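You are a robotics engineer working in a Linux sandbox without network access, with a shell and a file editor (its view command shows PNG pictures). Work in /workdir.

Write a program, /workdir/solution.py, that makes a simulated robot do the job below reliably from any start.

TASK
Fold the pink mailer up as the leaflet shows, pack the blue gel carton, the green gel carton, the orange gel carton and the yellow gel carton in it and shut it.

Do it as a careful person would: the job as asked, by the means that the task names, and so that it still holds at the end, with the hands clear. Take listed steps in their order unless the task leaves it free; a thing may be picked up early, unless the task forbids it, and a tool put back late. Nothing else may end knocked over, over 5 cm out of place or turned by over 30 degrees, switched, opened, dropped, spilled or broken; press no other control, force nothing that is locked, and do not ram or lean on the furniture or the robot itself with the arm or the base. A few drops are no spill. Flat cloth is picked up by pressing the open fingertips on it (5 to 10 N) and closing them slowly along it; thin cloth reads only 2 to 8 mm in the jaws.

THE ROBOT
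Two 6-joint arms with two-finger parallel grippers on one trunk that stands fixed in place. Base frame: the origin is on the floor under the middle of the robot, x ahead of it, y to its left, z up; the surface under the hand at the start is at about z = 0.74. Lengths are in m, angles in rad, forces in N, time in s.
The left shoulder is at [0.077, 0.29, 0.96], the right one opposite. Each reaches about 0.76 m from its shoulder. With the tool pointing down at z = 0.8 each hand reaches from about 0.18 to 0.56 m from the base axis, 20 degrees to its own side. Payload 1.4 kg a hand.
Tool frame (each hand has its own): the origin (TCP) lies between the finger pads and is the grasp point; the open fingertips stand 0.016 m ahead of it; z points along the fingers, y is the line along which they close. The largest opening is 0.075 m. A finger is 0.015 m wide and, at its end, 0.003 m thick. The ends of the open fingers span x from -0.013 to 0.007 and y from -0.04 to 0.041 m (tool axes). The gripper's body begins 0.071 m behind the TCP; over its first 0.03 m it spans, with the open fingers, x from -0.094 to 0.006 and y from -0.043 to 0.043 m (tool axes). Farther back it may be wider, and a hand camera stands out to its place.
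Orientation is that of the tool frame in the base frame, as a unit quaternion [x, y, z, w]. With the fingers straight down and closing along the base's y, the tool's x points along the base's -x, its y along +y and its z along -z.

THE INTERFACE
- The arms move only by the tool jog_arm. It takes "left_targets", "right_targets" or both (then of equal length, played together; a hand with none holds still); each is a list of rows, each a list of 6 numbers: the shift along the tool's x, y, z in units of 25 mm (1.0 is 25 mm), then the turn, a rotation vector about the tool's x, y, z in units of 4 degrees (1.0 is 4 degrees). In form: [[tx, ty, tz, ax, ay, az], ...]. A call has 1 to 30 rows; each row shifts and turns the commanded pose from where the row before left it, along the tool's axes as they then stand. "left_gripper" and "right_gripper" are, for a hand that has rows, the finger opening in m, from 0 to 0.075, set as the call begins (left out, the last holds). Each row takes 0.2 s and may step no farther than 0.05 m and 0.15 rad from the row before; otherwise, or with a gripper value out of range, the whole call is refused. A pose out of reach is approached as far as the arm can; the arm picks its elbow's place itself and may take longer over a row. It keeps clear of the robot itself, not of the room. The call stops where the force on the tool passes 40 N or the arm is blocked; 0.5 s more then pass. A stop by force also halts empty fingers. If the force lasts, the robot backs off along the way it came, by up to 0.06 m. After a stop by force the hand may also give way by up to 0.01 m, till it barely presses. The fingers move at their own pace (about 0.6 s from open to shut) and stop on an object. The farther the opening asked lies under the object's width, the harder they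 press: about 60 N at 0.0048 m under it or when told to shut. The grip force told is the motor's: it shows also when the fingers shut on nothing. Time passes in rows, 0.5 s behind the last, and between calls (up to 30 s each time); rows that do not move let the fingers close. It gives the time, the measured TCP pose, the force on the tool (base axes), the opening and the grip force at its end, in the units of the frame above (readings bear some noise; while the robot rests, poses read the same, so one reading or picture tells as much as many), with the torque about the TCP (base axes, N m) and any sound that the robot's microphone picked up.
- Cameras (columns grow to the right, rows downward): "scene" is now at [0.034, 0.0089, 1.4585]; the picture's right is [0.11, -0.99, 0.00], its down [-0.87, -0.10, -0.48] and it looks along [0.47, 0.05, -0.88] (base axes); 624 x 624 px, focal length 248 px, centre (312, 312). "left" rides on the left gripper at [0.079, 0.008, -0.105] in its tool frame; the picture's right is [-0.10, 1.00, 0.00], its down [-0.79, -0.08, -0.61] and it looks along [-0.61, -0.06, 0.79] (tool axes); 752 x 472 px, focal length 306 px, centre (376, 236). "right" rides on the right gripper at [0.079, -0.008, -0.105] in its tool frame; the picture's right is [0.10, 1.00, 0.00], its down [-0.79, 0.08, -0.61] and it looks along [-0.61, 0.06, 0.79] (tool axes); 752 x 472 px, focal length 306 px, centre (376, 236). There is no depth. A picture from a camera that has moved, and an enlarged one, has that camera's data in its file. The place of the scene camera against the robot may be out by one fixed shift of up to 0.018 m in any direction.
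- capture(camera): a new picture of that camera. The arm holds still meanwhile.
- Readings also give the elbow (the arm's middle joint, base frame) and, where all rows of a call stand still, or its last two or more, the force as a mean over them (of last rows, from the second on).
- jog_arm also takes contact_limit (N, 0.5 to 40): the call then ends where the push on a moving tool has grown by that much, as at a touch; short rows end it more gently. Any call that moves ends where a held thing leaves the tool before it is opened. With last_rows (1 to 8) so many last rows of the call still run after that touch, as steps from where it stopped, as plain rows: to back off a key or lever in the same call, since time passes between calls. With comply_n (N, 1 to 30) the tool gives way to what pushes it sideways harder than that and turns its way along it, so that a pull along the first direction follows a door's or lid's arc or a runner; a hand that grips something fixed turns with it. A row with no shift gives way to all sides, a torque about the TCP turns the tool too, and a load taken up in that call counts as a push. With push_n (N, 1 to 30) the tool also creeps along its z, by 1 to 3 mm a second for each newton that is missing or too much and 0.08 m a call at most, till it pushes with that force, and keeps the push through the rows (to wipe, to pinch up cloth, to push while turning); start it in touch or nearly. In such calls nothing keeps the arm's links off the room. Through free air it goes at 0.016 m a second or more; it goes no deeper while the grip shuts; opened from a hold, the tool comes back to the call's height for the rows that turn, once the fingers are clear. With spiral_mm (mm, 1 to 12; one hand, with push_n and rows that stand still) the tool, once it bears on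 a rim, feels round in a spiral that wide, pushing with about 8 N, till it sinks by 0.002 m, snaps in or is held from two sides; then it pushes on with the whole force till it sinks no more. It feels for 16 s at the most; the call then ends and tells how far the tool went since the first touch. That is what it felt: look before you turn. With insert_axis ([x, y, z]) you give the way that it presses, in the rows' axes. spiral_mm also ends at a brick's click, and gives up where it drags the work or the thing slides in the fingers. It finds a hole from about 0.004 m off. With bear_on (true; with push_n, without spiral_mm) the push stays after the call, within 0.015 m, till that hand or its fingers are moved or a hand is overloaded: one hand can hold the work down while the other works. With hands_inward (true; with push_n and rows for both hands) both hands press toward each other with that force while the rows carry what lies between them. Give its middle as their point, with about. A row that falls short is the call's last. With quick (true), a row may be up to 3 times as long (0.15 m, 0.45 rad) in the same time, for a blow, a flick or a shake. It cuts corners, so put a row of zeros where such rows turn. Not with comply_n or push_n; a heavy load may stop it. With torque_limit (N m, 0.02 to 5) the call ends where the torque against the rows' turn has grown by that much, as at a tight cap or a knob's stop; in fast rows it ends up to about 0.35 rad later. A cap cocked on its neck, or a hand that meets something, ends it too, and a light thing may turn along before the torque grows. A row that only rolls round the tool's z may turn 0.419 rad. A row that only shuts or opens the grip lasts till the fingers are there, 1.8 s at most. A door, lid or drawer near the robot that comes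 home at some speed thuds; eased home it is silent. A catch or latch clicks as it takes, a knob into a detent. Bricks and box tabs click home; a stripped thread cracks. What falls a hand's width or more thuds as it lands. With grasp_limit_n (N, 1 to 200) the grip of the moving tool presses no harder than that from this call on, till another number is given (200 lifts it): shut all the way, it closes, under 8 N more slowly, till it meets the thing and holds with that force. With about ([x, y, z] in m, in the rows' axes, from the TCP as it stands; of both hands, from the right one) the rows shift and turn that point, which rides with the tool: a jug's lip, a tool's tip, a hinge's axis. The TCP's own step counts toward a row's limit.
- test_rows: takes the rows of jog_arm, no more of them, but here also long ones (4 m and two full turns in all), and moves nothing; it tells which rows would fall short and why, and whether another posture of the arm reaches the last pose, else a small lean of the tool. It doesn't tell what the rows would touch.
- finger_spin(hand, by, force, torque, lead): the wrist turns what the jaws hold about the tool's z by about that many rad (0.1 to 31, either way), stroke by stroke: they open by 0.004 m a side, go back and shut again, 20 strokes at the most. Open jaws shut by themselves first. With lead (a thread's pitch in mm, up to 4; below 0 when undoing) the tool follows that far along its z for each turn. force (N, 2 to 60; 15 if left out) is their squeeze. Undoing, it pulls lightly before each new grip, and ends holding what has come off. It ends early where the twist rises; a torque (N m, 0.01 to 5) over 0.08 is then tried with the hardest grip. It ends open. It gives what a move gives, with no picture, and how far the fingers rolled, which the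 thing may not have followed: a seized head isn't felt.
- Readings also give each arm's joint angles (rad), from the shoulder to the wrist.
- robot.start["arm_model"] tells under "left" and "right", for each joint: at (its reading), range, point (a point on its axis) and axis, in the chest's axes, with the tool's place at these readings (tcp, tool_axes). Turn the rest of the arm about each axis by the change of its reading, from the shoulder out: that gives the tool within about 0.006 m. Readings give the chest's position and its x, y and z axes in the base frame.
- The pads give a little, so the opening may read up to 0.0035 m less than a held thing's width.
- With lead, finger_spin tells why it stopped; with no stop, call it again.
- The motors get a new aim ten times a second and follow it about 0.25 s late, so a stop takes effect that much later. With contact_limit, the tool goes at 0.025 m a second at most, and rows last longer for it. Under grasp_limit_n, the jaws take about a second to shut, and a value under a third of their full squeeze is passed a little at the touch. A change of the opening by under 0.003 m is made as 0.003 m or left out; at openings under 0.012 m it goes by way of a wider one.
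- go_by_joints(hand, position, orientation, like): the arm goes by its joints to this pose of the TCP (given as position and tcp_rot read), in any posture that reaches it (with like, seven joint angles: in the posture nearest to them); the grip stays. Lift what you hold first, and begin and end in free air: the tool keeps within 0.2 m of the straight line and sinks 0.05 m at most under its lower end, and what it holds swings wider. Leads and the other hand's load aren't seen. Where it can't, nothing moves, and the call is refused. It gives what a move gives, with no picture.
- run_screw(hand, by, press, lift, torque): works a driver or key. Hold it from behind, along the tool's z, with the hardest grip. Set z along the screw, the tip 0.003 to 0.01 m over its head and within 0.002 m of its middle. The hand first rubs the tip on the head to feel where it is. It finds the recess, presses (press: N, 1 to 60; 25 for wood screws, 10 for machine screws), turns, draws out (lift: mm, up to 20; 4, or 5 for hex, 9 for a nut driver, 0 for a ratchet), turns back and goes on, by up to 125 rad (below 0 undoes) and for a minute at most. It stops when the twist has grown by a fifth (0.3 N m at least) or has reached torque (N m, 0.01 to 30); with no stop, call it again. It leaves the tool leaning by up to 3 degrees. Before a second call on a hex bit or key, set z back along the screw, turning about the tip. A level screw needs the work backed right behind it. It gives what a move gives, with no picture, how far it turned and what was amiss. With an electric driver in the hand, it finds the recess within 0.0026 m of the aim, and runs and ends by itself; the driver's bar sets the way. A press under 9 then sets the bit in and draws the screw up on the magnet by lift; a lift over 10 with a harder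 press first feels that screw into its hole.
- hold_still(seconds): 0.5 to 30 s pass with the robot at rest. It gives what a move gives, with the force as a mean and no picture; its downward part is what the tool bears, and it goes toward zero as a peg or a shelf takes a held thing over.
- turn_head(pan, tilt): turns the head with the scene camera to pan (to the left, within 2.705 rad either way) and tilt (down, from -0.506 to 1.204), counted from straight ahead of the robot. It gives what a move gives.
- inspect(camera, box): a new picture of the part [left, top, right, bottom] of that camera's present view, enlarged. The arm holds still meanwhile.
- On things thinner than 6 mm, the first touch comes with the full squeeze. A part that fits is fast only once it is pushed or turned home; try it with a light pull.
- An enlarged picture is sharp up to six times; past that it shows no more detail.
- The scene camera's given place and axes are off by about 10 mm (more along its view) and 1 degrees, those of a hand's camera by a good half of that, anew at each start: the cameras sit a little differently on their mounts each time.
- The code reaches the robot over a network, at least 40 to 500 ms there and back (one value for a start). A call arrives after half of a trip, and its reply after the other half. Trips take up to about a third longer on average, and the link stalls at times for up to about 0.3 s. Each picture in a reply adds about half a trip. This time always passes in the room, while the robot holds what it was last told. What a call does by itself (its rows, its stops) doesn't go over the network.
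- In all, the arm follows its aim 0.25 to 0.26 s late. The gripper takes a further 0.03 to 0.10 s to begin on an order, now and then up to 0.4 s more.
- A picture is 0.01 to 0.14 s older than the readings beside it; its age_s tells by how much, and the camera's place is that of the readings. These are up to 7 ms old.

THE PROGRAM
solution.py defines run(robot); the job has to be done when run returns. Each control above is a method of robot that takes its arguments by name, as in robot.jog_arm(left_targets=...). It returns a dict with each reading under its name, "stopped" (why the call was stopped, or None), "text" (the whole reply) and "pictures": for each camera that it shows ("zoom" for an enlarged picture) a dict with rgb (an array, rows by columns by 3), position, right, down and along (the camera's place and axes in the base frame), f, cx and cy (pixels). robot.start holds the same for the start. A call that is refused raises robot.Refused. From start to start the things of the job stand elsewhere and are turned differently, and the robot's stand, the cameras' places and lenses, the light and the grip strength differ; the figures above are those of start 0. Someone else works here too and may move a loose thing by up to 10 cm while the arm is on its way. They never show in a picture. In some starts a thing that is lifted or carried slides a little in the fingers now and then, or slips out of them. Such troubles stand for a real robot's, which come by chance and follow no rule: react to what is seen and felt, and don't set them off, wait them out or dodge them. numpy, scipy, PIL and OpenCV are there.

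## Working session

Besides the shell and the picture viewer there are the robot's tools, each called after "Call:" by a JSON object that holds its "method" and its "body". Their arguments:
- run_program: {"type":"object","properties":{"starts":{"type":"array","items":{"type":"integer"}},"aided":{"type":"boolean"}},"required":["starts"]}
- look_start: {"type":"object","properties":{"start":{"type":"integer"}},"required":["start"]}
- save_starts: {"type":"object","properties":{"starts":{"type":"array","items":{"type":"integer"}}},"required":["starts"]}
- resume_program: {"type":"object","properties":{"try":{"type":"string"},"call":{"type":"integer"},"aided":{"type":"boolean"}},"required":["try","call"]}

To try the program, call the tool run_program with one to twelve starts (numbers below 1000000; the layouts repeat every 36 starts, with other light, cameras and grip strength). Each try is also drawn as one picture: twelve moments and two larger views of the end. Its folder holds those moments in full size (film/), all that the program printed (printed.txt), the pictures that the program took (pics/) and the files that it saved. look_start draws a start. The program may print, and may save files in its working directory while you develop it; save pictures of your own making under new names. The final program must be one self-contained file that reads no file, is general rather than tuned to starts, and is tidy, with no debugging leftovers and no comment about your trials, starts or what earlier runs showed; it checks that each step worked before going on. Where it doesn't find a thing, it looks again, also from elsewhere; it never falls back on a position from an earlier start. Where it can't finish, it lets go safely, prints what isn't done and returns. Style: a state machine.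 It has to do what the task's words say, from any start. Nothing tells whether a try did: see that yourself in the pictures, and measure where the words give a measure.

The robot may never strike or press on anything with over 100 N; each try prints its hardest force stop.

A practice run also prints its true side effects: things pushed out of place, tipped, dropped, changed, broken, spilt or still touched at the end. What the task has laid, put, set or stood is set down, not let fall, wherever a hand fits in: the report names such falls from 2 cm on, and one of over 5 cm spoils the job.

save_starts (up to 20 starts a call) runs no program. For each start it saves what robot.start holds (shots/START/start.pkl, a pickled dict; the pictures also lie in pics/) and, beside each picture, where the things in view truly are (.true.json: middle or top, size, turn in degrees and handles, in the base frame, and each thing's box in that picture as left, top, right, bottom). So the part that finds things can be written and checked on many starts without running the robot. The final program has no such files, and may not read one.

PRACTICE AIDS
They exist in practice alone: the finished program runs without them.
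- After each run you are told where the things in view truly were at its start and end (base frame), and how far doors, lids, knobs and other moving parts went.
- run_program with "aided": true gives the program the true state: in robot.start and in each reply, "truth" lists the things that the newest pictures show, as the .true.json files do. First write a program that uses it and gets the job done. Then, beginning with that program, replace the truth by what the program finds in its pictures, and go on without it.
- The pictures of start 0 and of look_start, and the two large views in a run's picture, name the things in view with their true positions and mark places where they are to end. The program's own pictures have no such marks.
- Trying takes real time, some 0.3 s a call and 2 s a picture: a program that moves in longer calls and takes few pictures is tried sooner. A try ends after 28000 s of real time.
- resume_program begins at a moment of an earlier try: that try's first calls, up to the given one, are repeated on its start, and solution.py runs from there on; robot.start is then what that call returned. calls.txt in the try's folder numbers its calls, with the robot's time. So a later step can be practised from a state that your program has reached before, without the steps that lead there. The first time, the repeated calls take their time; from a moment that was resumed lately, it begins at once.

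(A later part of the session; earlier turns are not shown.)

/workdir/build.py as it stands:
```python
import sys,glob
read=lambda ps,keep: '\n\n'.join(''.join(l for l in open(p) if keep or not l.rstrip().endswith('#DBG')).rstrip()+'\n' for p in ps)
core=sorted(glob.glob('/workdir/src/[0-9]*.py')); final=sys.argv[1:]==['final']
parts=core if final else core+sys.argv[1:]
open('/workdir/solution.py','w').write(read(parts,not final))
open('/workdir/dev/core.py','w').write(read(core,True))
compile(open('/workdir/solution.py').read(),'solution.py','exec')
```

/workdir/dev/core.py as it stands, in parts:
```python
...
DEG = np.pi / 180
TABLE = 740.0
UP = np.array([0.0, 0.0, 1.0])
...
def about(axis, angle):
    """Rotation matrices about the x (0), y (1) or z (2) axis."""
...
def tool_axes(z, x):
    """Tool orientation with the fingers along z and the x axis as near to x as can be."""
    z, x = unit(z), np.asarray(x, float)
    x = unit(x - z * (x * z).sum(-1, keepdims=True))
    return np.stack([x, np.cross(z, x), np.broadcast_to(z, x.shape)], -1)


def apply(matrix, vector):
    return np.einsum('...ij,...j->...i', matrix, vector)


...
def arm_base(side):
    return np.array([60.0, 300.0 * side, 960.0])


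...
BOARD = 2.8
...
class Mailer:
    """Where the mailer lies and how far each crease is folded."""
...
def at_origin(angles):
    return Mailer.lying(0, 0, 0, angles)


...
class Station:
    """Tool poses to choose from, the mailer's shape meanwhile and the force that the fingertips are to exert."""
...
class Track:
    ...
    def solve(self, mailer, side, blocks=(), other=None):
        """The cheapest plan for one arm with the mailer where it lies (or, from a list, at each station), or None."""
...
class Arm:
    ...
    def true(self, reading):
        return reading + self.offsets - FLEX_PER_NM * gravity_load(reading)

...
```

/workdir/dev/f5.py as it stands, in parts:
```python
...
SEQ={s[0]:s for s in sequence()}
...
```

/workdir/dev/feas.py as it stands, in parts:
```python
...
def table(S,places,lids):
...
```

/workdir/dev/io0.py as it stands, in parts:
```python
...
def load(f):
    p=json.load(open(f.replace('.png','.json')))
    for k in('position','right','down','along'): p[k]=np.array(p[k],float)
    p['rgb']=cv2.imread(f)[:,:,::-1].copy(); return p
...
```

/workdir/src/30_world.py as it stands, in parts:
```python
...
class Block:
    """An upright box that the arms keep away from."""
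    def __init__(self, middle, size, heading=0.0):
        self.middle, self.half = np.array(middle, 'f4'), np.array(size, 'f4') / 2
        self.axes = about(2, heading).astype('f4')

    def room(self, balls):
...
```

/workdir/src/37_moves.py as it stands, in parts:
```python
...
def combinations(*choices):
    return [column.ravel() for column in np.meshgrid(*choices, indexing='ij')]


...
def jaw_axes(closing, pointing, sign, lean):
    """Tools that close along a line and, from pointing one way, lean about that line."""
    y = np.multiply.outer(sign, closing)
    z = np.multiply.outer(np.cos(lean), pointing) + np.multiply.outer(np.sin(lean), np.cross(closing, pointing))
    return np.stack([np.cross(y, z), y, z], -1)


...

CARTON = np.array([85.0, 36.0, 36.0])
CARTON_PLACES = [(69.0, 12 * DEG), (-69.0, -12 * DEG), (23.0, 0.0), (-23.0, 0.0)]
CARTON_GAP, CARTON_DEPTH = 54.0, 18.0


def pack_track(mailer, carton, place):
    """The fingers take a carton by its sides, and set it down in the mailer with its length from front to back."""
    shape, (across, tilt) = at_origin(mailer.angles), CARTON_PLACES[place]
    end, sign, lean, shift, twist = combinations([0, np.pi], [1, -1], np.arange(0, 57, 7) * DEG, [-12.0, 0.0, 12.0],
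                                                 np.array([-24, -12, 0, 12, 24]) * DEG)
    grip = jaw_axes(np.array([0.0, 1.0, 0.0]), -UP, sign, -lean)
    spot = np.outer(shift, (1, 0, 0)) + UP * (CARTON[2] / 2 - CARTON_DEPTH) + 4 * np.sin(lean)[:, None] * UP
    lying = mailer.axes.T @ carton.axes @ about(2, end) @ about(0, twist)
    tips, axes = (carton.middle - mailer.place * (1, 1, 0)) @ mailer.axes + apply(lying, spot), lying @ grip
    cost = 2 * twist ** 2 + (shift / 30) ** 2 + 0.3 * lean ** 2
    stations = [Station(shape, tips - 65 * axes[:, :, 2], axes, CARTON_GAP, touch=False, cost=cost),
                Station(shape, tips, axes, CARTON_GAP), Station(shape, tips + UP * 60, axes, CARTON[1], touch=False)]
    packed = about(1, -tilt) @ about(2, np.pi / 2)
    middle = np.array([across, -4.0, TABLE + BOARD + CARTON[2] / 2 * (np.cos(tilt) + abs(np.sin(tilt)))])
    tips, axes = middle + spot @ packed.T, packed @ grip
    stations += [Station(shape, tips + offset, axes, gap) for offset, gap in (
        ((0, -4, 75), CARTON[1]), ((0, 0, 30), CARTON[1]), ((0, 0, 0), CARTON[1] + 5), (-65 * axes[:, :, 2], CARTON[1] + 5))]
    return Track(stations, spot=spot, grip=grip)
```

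```bash
cd /workdir
cat > dev/lay.py <<'EOF'
import json,glob,numpy as np
def things(n):
    out={}
    for f in sorted(glob.glob(f'/workdir/shots/{n}/pics/*.true.json')):
        for t in json.load(open(f))['things']: out[t['name']]=t
    return out
if __name__=='__main__':
  for n in range(36):
    T=things(n); m=T['pink mailer']; s='%2d m(%d,%d,%d)'%(n,m['centre'][0]*1000,m['centre'][1]*1000,m['yaw']+90)
    for k,t in T.items():
        if 'gel carton' in k:
            c=np.array(t['centre'][:2])*1000; sd=np.sign(c[1]); d=c-(60,300*sd); a=(t['yaw']-np.degrees(np.arctan2(d[1],d[0]))+90)%180-90
            s+=' %s(%d,%d r%d a%d)'%(k[0],*c,np.hypot(*d),a)
    print(s)
EOF
python3 dev/lay.py
```

```text
 0 m(347,139,77) b(666,-195 r615 a0) g(659,-125 r624 a-12) o(651,-56 r639 a-15) y(644,14 r650 a29)
 1 m(286,177,41) b(572,-173 r527 a-31) g(597,-107 r570 a-42) o(621,-42 r617 a-44) y(646,24 r647 a1)
 2 m(293,-92,4) b(495,-426 r452 a28) g(506,-495 r486 a30) o(518,-564 r528 a39) y(529,-633 r575 a41)
 3 m(390,106,13) b(635,-99 r609 a16) g(674,-157 r630 a17) o(712,-215 r657 a26) y(751,-274 r691 a27)
 4 m(283,175,45) b(656,55 r644 a57) g(693,-4 r698 a4) o(731,-63 r711 a13) y(768,-122 r730 a14)
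 5 m(312,97,66) b(585,-222 r530 a-12) g(594,-153 r553 a-24) o(602,-83 r583 a-27) y(611,-14 r620 a-37)
 6 m(337,169,13) b(553,-33 r560 a-12) g(568,-101 r545 a-10) o(583,-170 r538 a0) y(599,-238 r542 a3)
 7 m(402,-69,19) b(419,-454 r390 a-66) g(489,-457 r456 a-74) o(559,-461 r524 a-74) y(629,-465 r592 a-79)
 8 m(376,12,31) b(426,-320 r366 a41) g(465,-378 r412 a42) o(505,-436 r465 a51) y(544,-494 r521 a52)
 9 m(357,334,79) b(678,97 r650 a-17) g(634,43 r628 a-16) o(590,-11 r603 a-66) y(545,-65 r538 a-67)
10 m(283,174,72) b(726,73 r703 a-15) g(683,17 r684 a-14) o(640,-38 r636 a-60) y(598,-94 r576 a-60)
11 m(316,192,62) b(568,-181 r521 a-23) g(584,-113 r556 a-34) o(600,-44 r597 a-37) y(616,24 r620 a10)
12 m(347,83,31) b(571,-142 r534 a-47) g(609,-83 r590 a-56) o(648,-25 r649 a-57) y(686,34 r680 a-12)
13 m(304,177,64) b(615,-243 r557 a3) g(607,-173 r561 a-9) o(599,-103 r573 a-13) y(592,-34 r594 a-23)
14 m(267,203,80) b(512,-44 r519 a-83) g(571,-7 r589 a-88) o(630,31 r630 a-30) y(689,68 r670 a-39)
15 m(351,223,16) b(557,30 r565 a72) g(604,-22 r610 a11) o(650,-75 r631 a21) y(697,-127 r660 a22)
16 m(290,8,1) b(249,-417 r222 a-52) g(319,-414 r282 a-65) o(388,-411 r346 a-67) y(458,-408 r412 a-74)
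17 m(324,141,13) b(698,41 r688 a14) g(685,-28 r681 a-36) o(672,-97 r644 a-28) y(659,-165 r614 a-26)
18 m(342,192,51) b(715,-143 r673 a-1) g(704,-74 r682 a-12) o(693,-5 r698 a-14) y(681,65 r663 a26)
19 m(305,147,55) b(718,-13 r717 a21) g(671,38 r664 a63) o(624,90 r601 a63) y(577,142 r540 a55)
20 m(332,195,44) b(739,64 r718 a-34) g(680,26 r677 a-35) o(622,-12 r631 a-83) y(563,-50 r561 a-86)
21 m(365,185,21) b(494,-106 r475 a-86) g(558,-77 r545 a88) o(622,-48 r615 a-88) y(685,-18 r685 a87)
22 m(347,98,21) b(672,2 r680 a57) g(706,-59 r689 a6) o(739,-121 r702 a15) y(773,-182 r722 a16)
23 m(314,207,53) b(581,38 r583 a42) g(596,-31 r599 a-15) o(611,-99 r586 a-6) y(627,-167 r582 a-3)
24 m(327,205,78) b(685,73 r664 a-6) g(651,12 r657 a-5) o(617,-49 r610 a-52) y(583,-110 r556 a-51)
25 m(364,73,18) b(746,43 r732 a-16) g(701,-11 r703 a-66) o(657,-66 r641 a-60) y(612,-120 r580 a-61)
26 m(355,173,64) b(500,-135 r469 a-68) g(554,-91 r536 a-75) o(608,-46 r604 a-74) y(663,-2 r672 a-80)
27 m(347,211,6) b(495,-16 r519 a80) g(560,8 r579 a-40) o(626,33 r625 a-42) y(691,58 r675 a-51)
28 m(330,154,19) b(558,-111 r532 a25) g(606,-162 r563 a26) o(654,-213 r600 a35) y(702,-264 r643 a36)
29 m(281,217,72) b(682,-114 r649 a61) g(615,-96 r591 a52) o(547,-78 r535 a51) y(479,-60 r482 a42)
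30 m(259,226,45) b(622,-83 r602 a72) g(552,-85 r536 a65) o(482,-86 r473 a65) y(412,-88 r410 a56)
31 m(378,4,11) b(527,-514 r513 a57) g(491,-453 r457 a47) o(456,-393 r406 a44) y(421,-332 r362 a32)
32 m(306,103,32) b(554,-83 r539 a-70) g(608,-39 r606 a-77) o(661,6 r669 a-22) y(715,51 r700 a-32)
33 m(334,172,16) b(645,20 r648 a-19) g(592,-26 r598 a-77) o(540,-73 r530 a-72) y(488,-119 r464 a-73)
34 m(366,163,74) b(681,11 r684 a-9) g(638,-45 r631 a-62) o(596,-101 r571 a-56) y(554,-156 r514 a-56)
35 m(298,206,37) b(596,-14 r607 a-11) g(613,-82 r594 a-9) o(629,-150 r588 a0) y(646,-218 r591 a3)
```

```bash
cd /workdir; python3 - <<'EOF'
p='src/37_moves.py'; s=open(p).read()
a=s.index('CARTON = np.array')
s=s[:a]+'''CARTON = np.array([85.0, 36.0, 36.0])
CARTON_PLACES = [(68.0, 12 * DEG), (-68.0, -12 * DEG), (23.0, 0.0), (-23.0, 0.0)]
CARTON_GAP, CARTON_DEPTH = 52.0, 16.0
CARTON_BALLS = np.array([(x, 0, 0, 24) for x in (-26, 0, 26)], float)


def carton_stations(mailer, carton, shifts, twists):
    """Ways to take a carton by its sides, with the tool leaning along it and twisted round it.

    Gives the stations that lift it, and the fingertips and the tool in the frame of the carton as it is then held.
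    """
    end, sign, lean, shift, twist = combinations([0, np.pi], [1, -1], np.arange(0, 57, 7) * DEG, shifts, twists)
    grip = jaw_axes(np.array([0.0, 1.0, 0.0]), -UP, sign, -lean)
    spot = np.outer(shift, (1, 0, 0)) + np.outer(CARTON[2] / 2 - CARTON_DEPTH - 6 * abs(np.sin(twist)), UP)
    lying = mailer.axes.T @ carton.axes @ about(2, end) @ about(0, twist)
    tips, axes = (carton.middle - mailer.place * (1, 1, 0)) @ mailer.axes + apply(lying, spot), lying @ grip
    cost = 4 * twist ** 2 + ((shift - 12 * np.sin(lean)) / 40) ** 2 + 0.2 * lean ** 2
    shape, gap = at_origin(mailer.angles), CARTON_GAP + 20 * np.sin(max(twists))
    return [Station(shape, tips - 25 * axes[:, :, 2] + UP * 30, axes, gap, touch=False, cost=cost), Station(shape, tips, axes, gap),
            Station(shape, tips + UP * 48, axes, CARTON[1], touch=False)], spot, grip, lying


def pack_track(mailer, carton, place):
    """The fingers take a carton and set it down in the mailer with its length from front to back."""
    stations, spot, grip, _ = carton_stations(mailer, carton, [-12.0, 0.0, 12.0, 24.0], np.array([-10, -5, 0, 5, 10]) * DEG)
    shape, (across, tilt) = stations[0].mailer, CARTON_PLACES[place]
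    packed = about(1, -tilt) @ about(2, np.pi / 2)
    middle = np.array([across, -3.0, TABLE + BOARD + CARTON[2] / 2 * (np.cos(tilt) + abs(np.sin(tilt)))])
    tips, axes = middle + spot @ packed.T, packed @ grip
    stations += [Station(shape, tips + offset, axes, gap) for offset, gap in (
        ((-np.sin(tilt) * 40, -8, 78), CARTON[1]), ((-np.sin(tilt) * 20, -3, 42), CARTON[1]), ((0, 0, 0), CARTON[1] + 5),
        (UP * 45 - 35 * axes[:, :, 2], CARTON[1] + 5))]
    return Track(stations, spot=spot, grip=grip)


def fetch_track(mailer, carton, place, heading):
    """The fingers take a carton as best they can, and set it down at a handier place on the table."""
    stations, spot, grip, lying = carton_stations(mailer, carton, [-24.0, -12.0, 0.0, 12.0], np.arange(-24, 25, 8) * DEG)
    lying = about(2, heading - carton.heading) @ lying
    middle = (np.array([*place, TABLE + CARTON[2] / 2]) - mailer.place * (1, 1, 0)) @ mailer.axes
    tips, axes = middle + apply(lying, spot) + UP * 18 * abs(lying[:, 2, 1:2]), lying @ grip
    stations += [Station(stations[0].mailer, tips + offset, axes, gap) for offset, gap in (
        (UP * 45, CARTON[1]), (UP * 20, CARTON[1]), (0, stations[0].gap), (UP * 30 - 25 * axes[:, :, 2], stations[0].gap))]
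    return Track(stations, spot=spot, grip=grip)


def rake_track(mailer, carton, way, distance):
    """The slanted fingers reach over a carton and draw it sideways."""
    back = way * carton.axes[:, 1] @ mailer.axes
    along, shape = np.cross(UP, back), at_origin(mailer.angles)
    sign, slope, swing = combinations([1, -1], np.arange(32, 61, 7) * DEG, np.arange(-40, 41, 10) * DEG)
    pointing = -np.outer(np.cos(slope), back) - np.outer(np.sin(slope), UP) + np.outer(np.tan(swing), along)
    axes = tool_axes(pointing, np.outer(sign, along))
    edge = (carton.middle - mailer.place * (1, 1, 0)) @ mailer.axes + (UP - back) * CARTON[2] / 2
    tips = edge + 17 * axes[:, :, 2] - np.outer(6 / np.sin(slope), back)
    offsets = [UP * 45 + 10 * back, UP * 10 - 5 * back, -4 * back, distance * back, (distance - 8) * back + UP * 45]
    return Track([Station(shape, tips + offset, axes, cost=swing ** 2 + (slope - 60 * DEG) ** 2) for offset in offsets])
'''
open(p,'w').write(s)
p='src/30_world.py'; s=open(p).read()
s=s.replace("        self.axes = about(2, heading).astype('f4')\n","        self.heading, self.axes = heading, about(2, heading).astype('f4')\n")
open(p,'w').write(s)
EOF
python3 build.py; cat > dev/f7.py <<'EOF'
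from f5 import *
from lay import things
A=SEQ['BOX2'][4]; A.update(lid=-17*DEG,tuck=62*DEG)
def cartons(n):
    T=things(n); cs=[Block(np.array(t['centre'])*1000,CARTON-(0,5,3),t['yaw']*DEG) for k,t in T.items() if 'gel carton' in k]
    return sorted(cs,key=lambda c:min(np.hypot(*(c.middle-arm_base(s))[:2]) for s in(1,-1)))
def bestp(ts,m,bl):
    ps=[p for t in ts for sd in(1,-1) for p in[t.solve(m,sd,bl)] if p]
    return min(ps,key=lambda p:p.cost) if ps else None
if __name__=='__main__':
  x,y,lid=eval(sys.argv[1]); m=Mailer.lying(x,y,(lid-90)*DEG,A)
  for n in eval(sys.argv[2]):
    cs=cartons(n); out=[]; t0=time.time()
    for i,c in enumerate(cs):
        bl=cs[i+1:]; ps=[bestp([pack_track(m,c,k)],m,bl) for k in range(4)]
        s=''.join('-' if not p else 'LR'[p.side<0] for p in ps)
        if '-' in s:
            p=bestp([fetch_track(m,c,(380,250*sd),-sd*h*DEG) for sd in(1,-1) for h in(10,190)],m,bl); s+=' f'+('-' if not p else '%s%.2f'%('LR'[p.side<0],p.cost))
            if not p or p.cost>.5: p=bestp([rake_track(m,c,w,70) for w in(1,-1)],m,bl); s+=' r'+('-' if not p else '%s%.2f'%('LR'[p.side<0],p.cost))
        out.append('%-19s'%s)
    print('%2d'%n,*out,flush=True)
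EOF
cd dev; time python3 f7.py "(380,0,0)" "[7,16,2,8,31]"; time python3 f7.py "(300,200,20)" "range(36)"
```

```text
 7 RRRR                RRRR                RRRR                ---- fR0.05        
16 RRRR                RRRR                RRRR                RRRR               
 2 RRRR                RRRR                RRRR                RRRR               
 8 RRRR                RRRR                RRRR                RRRR               
31 RRRR                RRRR                RRRR                RRRR               
 0 ---- fR0.03         ---- fR0.03         ---- fR0.03         ---- fR0.05        
 1 R--- fR0.01         R--- fR0.02         ---- fR0.03         ---- fR0.12        
 2 R--- fR0.01         R--- fR0.01         R--- fR0.01         R--- fR0.01        
 3 ---- fR0.02         ---- fR0.03         ---- fR0.04         ---- fR0.13        
 4 ---- fL0.11         ---- fR0.34         ---- fR0.55 r-      ---- fR0.87 r-     
 5 R--- fR0.01         R--- fR0.02         R--- fR0.02         ---- fR0.02        
 6 R--- fR0.03         R--- fR0.01         R--- fR0.02         R--- fR0.01        
 7 R--- fR0.01         R--- fR0.01         R--- fR0.01         ---- fR0.05        
 8 R--- fR0.01         R--- fR0.01         R--- fR0.01         R--- fR0.01        
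 9 R--- fR0.01         ---- fR0.05         ---- f- rR0.30      ---- fL0.37        
10 R--- fR0.02         ---- fR0.07         ---- f- rR0.81      ---- f- r-         
11 R--- fR0.01         R--- fR0.02         ---- fR0.02         ---- fR0.05        
12 R--- fR0.01         R--- fR0.02         ---- fR0.07         ---- fL0.52 rR0.53 
13 R--- fR0.02         R--- fR0.02         R--- fR0.02         ---- fR0.01        
14 L--- fR0.01         ---- fR0.08         ---- f- rR0.29      ---- f- rL0.50     
15 L--- fR0.02         ---- fR0.02         ---- fR0.03         ---- fR0.04        
16 R--- fR0.01         R--- fR0.01         R--- fR0.01         R--- fR0.00        
17 ---- fR0.02         ---- fR0.03         ---- fR0.11         ---- fL0.13        
18 ---- fL0.12         ---- fR0.05         ---- fR0.08         ---- fL0.13        
19 L--- fR0.12         ---- fL0.11         ---- fL0.12         ---- fR0.61 r-     
20 R--- fR0.04         ---- fR0.18         ---- f- rL0.67      ---- f- r-         
21 R--- fR0.01         R--- fR0.01         ---- fR0.10         ---- f- rR0.24     
22 ---- fR0.12         ---- fR0.13         ---- fR0.17         ---- fR0.68 r-     
23 ---- fR0.02         L--- fR0.03         ---- fR0.02         ---- fR0.01        
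24 R--- fR0.02         ---- fR0.03         ---- fR0.12         ---- fL0.13        
25 R--- fR0.02         ---- fR0.07         ---- f- rR0.95      ---- f- r-         
26 R--- fR0.01         R--- fR0.01         ---- fR0.06         ---- f- rR0.13     
27 L--- fR0.01         L--- fR0.04         ---- f- rL0.25      ---- f- r-         
28 R--- fR0.01         R--- fR0.02         ---- fR0.02         ---- fR0.03        
29 L--- fR0.01         R--- fR0.01         R--- fR0.02         ---- fR0.11        
30 L--- fR0.01         R--- fR0.01         R--- fR0.01         ---- fR0.05        
31 R--- fR0.01         R--- fR0.01         R--- fR0.01         R--- fR0.00        
32 R--- fR0.01         ---- fR0.10         ---- f- rR0.46      ---- f- r-         
33 R--- fR0.01         R--- fR0.01         ---- fR0.06         ---- fL0.37        
34 R--- fR0.01         R--- fR0.02         ---- fR0.07         ---- fL0.51 rR0.41 
35 ---- fR0.04         ---- fR0.01         ---- fR0.02         ---- fR0.01        
real	0m4.660s
user	0m7.956s
sys	0m0.246s

real	0m56.926s
user	1m48.932s
sys	0m0.052s
```

```bash
cd /workdir && ls && wc -l src/*.py exp/*.py && cat src/00_head.py src/10_kin.py src/20_card.py
```

```text
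build.py
dev
exp
geo.py
pics
runs
shots
solution.py
src
start0
tab.py
topdown.py
   58 src/00_head.py
   68 src/10_kin.py
   97 src/20_card.py
  200 src/30_world.py
  140 src/35_tracks.py
  479 src/37_moves.py
   48 src/38_steps.py
  191 src/40_motion.py
  218 src/60_hands.py
   14 exp/a.py
    9 exp/b.py
   30 exp/cal1.py
   85 exp/common.py
   65 exp/pry.py
   43 exp/pry1.py
    9 exp/pry2.py
 1754 total
"""Fold the pink mailer, pack the four gel cartons and shut it.

Lengths are in mm and angles in rad, unless a name or comment says otherwise.
"""
import re

import cv2
import numpy as np
from scipy.ndimage import gaussian_filter1d, map_coordinates, minimum_filter1d
from scipy.optimize import least_squares
from scipy.spatial.transform import Rotation

DEG = np.pi / 180
TABLE = 740.0
UP = np.array([0.0, 0.0, 1.0])


class Trouble(Exception):
    """A step could not be planned or did not work."""


def turn(vector):
    """Rotation matrices of rotation vectors."""
    vector = np.asarray(vector, float)
    return Rotation.from_rotvec(vector.reshape(-1, 3)).as_matrix().reshape(vector.shape + (3,))


def turn_vector(matrix):
    """Rotation vectors of rotation matrices."""
    return Rotation.from_matrix(matrix.reshape(-1, 3, 3)).as_rotvec().reshape(matrix.shape[:-1])


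def about(axis, angle):
    """Rotation matrices about the x (0), y (1) or z (2) axis."""
    angle = np.asarray(angle, float)
    i, j = (axis + 1) % 3, (axis + 2) % 3
    matrix = np.zeros(angle.shape + (3, 3))
    matrix[..., axis, axis] = 1
    matrix[..., i, i] = matrix[..., j, j] = np.cos(angle)
    matrix[..., j, i] = np.sin(angle)
    matrix[..., i, j] = -np.sin(angle)
    return matrix


def unit(vector):
    vector = np.asarray(vector, float)
    return vector / (np.linalg.norm(vector, axis=-1, keepdims=True) + 1e-12)


def tool_axes(z, x):
    """Tool orientation with the fingers along z and the x axis as near to x as can be."""
    z, x = unit(z), np.asarray(x, float)
    x = unit(x - z * (x * z).sum(-1, keepdims=True))
    return np.stack([x, np.cross(z, x), np.broadcast_to(z, x.shape)], -1)


def apply(matrix, vector):
    return np.einsum('...ij,...j->...i', matrix, vector)
# ---------------------------------------------------------------- arm kinematics

UPPER_ARM, FOREARM, WRIST_LINK, SHOULDER_OUT, ELBOW_ZERO = 264.0, 252.2, 73.7, 20.0, 0.2402
WRIST_TO_TCP = np.array([44.0, 0.0, 166.6])
JOINT_LOW = np.array([-2.5, -1.536, 0.42, -1.536, -1.536, -2.059])
JOINT_HIGH = np.array([2.5, 2.059, 3.054, 1.536, 1.536, 2.059])
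STIFFNESS = np.array([80.0, 80.0, 80.0, 10.0, 10.0, 10.0]) * 1000
TIP = np.array([0.0, 0.0, 16.0])


def arm_base(side):
    return np.array([60.0, 300.0 * side, 960.0])


def arm_chain(q, side):
    """Shoulder, elbow, the two wrist joints, the TCP and the tool axes at joint angles q."""
    swing, shoulder, elbow, bend, yaw, roll = np.moveaxis(np.asarray(q, float), -1, 0)
    pitch = shoulder + elbow + bend
    out = np.stack([np.cos(swing), np.sin(swing), 0 * swing], -1)
    points = [arm_base(side) + SHOULDER_OUT * out]
    for length, angle in ((UPPER_ARM, shoulder), (FOREARM, shoulder + elbow - ELBOW_ZERO), (WRIST_LINK, pitch)):
        points.append(points[-1] + length * (np.sin(angle)[..., None] * out + np.cos(angle)[..., None] * UP))
    axes = about(2, swing) @ about(1, pitch) @ about(0, -yaw) @ about(2, roll)
    return points, points[-1] + axes @ WRIST_TO_TCP, axes


def tool_pose(q, side):
    return arm_chain(q, side)[1:]


def joints_for(tcp, axes, side):
    """Joint angles that give a tool pose; nan where it is out of reach."""
    wrist = tcp - axes @ WRIST_TO_TCP - arm_base(side)
    swing = np.arctan2(wrist[..., 1], wrist[..., 0])
    local = about(2, -swing) @ axes
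    pitch = np.arctan2(local[..., 0, 2], local[..., 2, 2]) % (2 * np.pi)
    yaw = np.arcsin(np.clip(local[..., 1, 2], -1, 1))
    roll = np.arctan2(local[..., 1, 0], local[..., 1, 1])
    out = np.hypot(wrist[..., 0], wrist[..., 1]) - SHOULDER_OUT - WRIST_LINK * np.sin(pitch)
    up = wrist[..., 2] - WRIST_LINK * np.cos(pitch)
    cosine = (out ** 2 + up ** 2 - UPPER_ARM ** 2 - FOREARM ** 2) / (2 * UPPER_ARM * FOREARM)
    fold = np.where(abs(cosine) <= 1, np.arccos(np.clip(cosine, -1, 1)), np.nan)
    shoulder = np.arctan2(out, up) - np.arctan2(FOREARM * np.sin(fold), UPPER_ARM + FOREARM * np.cos(fold))
    elbow = fold + ELBOW_ZERO
    return np.stack([swing, shoulder, elbow, pitch - shoulder - elbow, yaw, roll], -1)


def spot_rates(q, side, spot):
    """How a spot of the tool moves with each joint (one row for each joint)."""
    tcp, axes = tool_pose(q[..., None, :] + 1e-5 * np.eye(7, 6), side)
    places = tcp + apply(axes, spot)
    return (places[..., :6, :] - places[..., 6:, :]) / 1e-5


def joint_room(q):
    """How far the nearest joint is from its end; negative where q is not feasible."""
    return np.nan_to_num(np.minimum(q - JOINT_LOW, JOINT_HIGH - q).min(-1), nan=-1.0)


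def gravity_load(q):
    """Rough torque (N m) that the arm's weight puts on each joint."""
    def energy(angles):
        (_, elbow, bend, wrist), _, axes = arm_chain(angles, 1)
        hand = wrist + axes @ np.array([8.0, 0.0, 75.0])
        return 9.81e-3 * (1.15 * elbow + 0.5 * bend + 0.8 * wrist + 0.7 * hand)[..., 2]
    q = np.asarray(q, float)[..., None, :]
    step = 1e-4 * np.eye(6)
    return (energy(q + step) - energy(q - step)) / 2e-4
# ---------------------------------------------------------------- the mailer
# Its own frame: u to the right, v from the front wall toward the lid, w up from the middle of the board.

BOARD = 2.8
HALF_DEPTH, HALF_WIDTH, WALL = 66.5, 108.3, 63.0
EAR_AT, WING_AT, LID_AT, TUCK_AT, LID_DEPTH = 105.0, 96.6, 129.5, 258.5, 129.0
EAR_SHAPE = [(105, 69.8), (163.5, 69.8), (167.2, 73.3), (167.2, 111.8), (142.2, 125.1), (105, 127.8)]
WING_SHAPE = [(96.6, 131.8), (106.1, 133.8), (115.5, 138.9), (124.8, 147.3), (134.1, 158.4), (143.3, 174.2),
              (150.6, 187.2), (150.6, 233.5), (96.6, 251.9)]
TUCK_SHAPE = [(92.4, 258.5), (92.4, 293), (90, 303.5), (83, 311.5), (71, 315)]
SIDES = {1: 'right', -1: 'left'}


class Panel:
    """A rigid part of the blank: its outline when flat and the crease that joins it to its parent."""

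    def __init__(self, parent, hinge, outward, outline):
        self.parent = parent
        self.hinge = np.array([*hinge, 0.0])
        self.outward = np.array([*outward, 0.0])
        self.axis = np.cross(self.outward, UP)
        outline = np.array(outline, float)
        edges = np.roll(outline, -1, 0) - outline
        if (outline[:, 0] * edges[:, 1] - outline[:, 1] * edges[:, 0]).sum() < 0:
            outline = outline[::-1]
            edges = np.roll(outline, -1, 0) - outline
        self.outline = np.c_[outline, np.zeros(len(outline))]
        self.normals = unit(np.c_[edges[:, 1], -edges[:, 0], np.zeros(len(outline))])
        self.offsets = (self.normals * self.outline).sum(1)
        self.middle = self.outline.mean(0)
        self.radius = np.linalg.norm(self.outline - self.middle, axis=1).max()


def make_panels():
    def rectangle(u0, u1, v0, v1):
        return [(u0, v0), (u1, v0), (u1, v1), (u0, v1)]

    panels = {
        'base': Panel(None, (0, 0), (0, 1), rectangle(-HALF_WIDTH, HALF_WIDTH, -HALF_DEPTH, HALF_DEPTH)),
        'front': Panel('base', (0, -HALF_DEPTH), (0, -1), rectangle(-EAR_AT, EAR_AT, -LID_AT, -HALF_DEPTH)),
        'back': Panel('base', (0, HALF_DEPTH), (0, 1), rectangle(-EAR_AT, EAR_AT, HALF_DEPTH, LID_AT)),
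        'lid': Panel('back', (0, LID_AT), (0, 1), rectangle(-WING_AT, WING_AT, LID_AT, TUCK_AT)),
        'tuck': Panel('lid', (0, TUCK_AT), (0, 1), TUCK_SHAPE + [(-u, v) for u, v in TUCK_SHAPE[::-1]])}
    for side, name in SIDES.items():
        for part, parent, at, shape in (
                ('front ear', 'front', EAR_AT, [(u, -v) for u, v in EAR_SHAPE]),
                ('back ear', 'back', EAR_AT, EAR_SHAPE),
                ('outer', 'base', HALF_WIDTH, rectangle(HALF_WIDTH, 171.3, -68, 68)),
                ('top', name + ' outer', 171.3, rectangle(171.3, 178.1, -64.4, 64.4)),
                ('inner', name + ' top', 178.1, [(178.1, -64.3), (238.9, -60.8), (238.9, 60.8), (178.1, 64.3)]),
                ('wing', 'lid', WING_AT, WING_SHAPE)):
            panels[f'{name} {part}'] = Panel(parent, (side * at, 0), (side, 0), [(side * u, v) for u, v in shape])
    return panels


PANELS = make_panels()


class Mailer:
    """Where the mailer lies and how far each crease is folded."""

    def __init__(self, place, axes, angles=None):
        self.place, self.axes = np.array(place, float), axes
        self.angles = {**dict.fromkeys(PANELS, 0.0), **(angles or {})}
        self.frames = {'base': (self.place, axes)}
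        for name, panel in PANELS.items():
            if panel.parent:
                origin, parent_axes = self.frames[panel.parent]
                own_axes = parent_axes @ about(int(panel.axis[0] == 0), panel.axis.sum() * self.angles[name])
                self.frames[name] = origin + (parent_axes - own_axes) @ panel.hinge, own_axes

    @classmethod
    def lying(cls, x, y, heading, angles=None):
        return cls((x, y, TABLE + BOARD / 2), about(2, heading), angles)

    @property
    def heading(self):
        return np.arctan2(self.axes[1, 0], self.axes[0, 0])

    def folded(self, angles):
        return Mailer(self.place, self.axes, {**self.angles, **angles})

    def point(self, name, flat):
        """Where points of a panel, given as on the flat blank, are now."""
        origin, axes = self.frames[name]
        return origin + np.asarray(flat, float) @ axes.T

    def way(self, name, flat):
        return np.asarray(flat, float) @ self.frames[name][1].T

    def distance(self, name, points):
        """Distance of points from a panel's surface."""
        panel, (origin, axes) = PANELS[name], self.frames[name]
        normals = np.vstack([panel.normals, UP]) @ axes.T
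        offsets = np.append(panel.offsets, 0) + normals @ origin
        values = normals.astype(points.dtype) @ points.T - offsets[:, None].astype(points.dtype)
        return np.hypot(np.maximum(values[:-1].max(0), 0), values[-1]) - BOARD / 2
```

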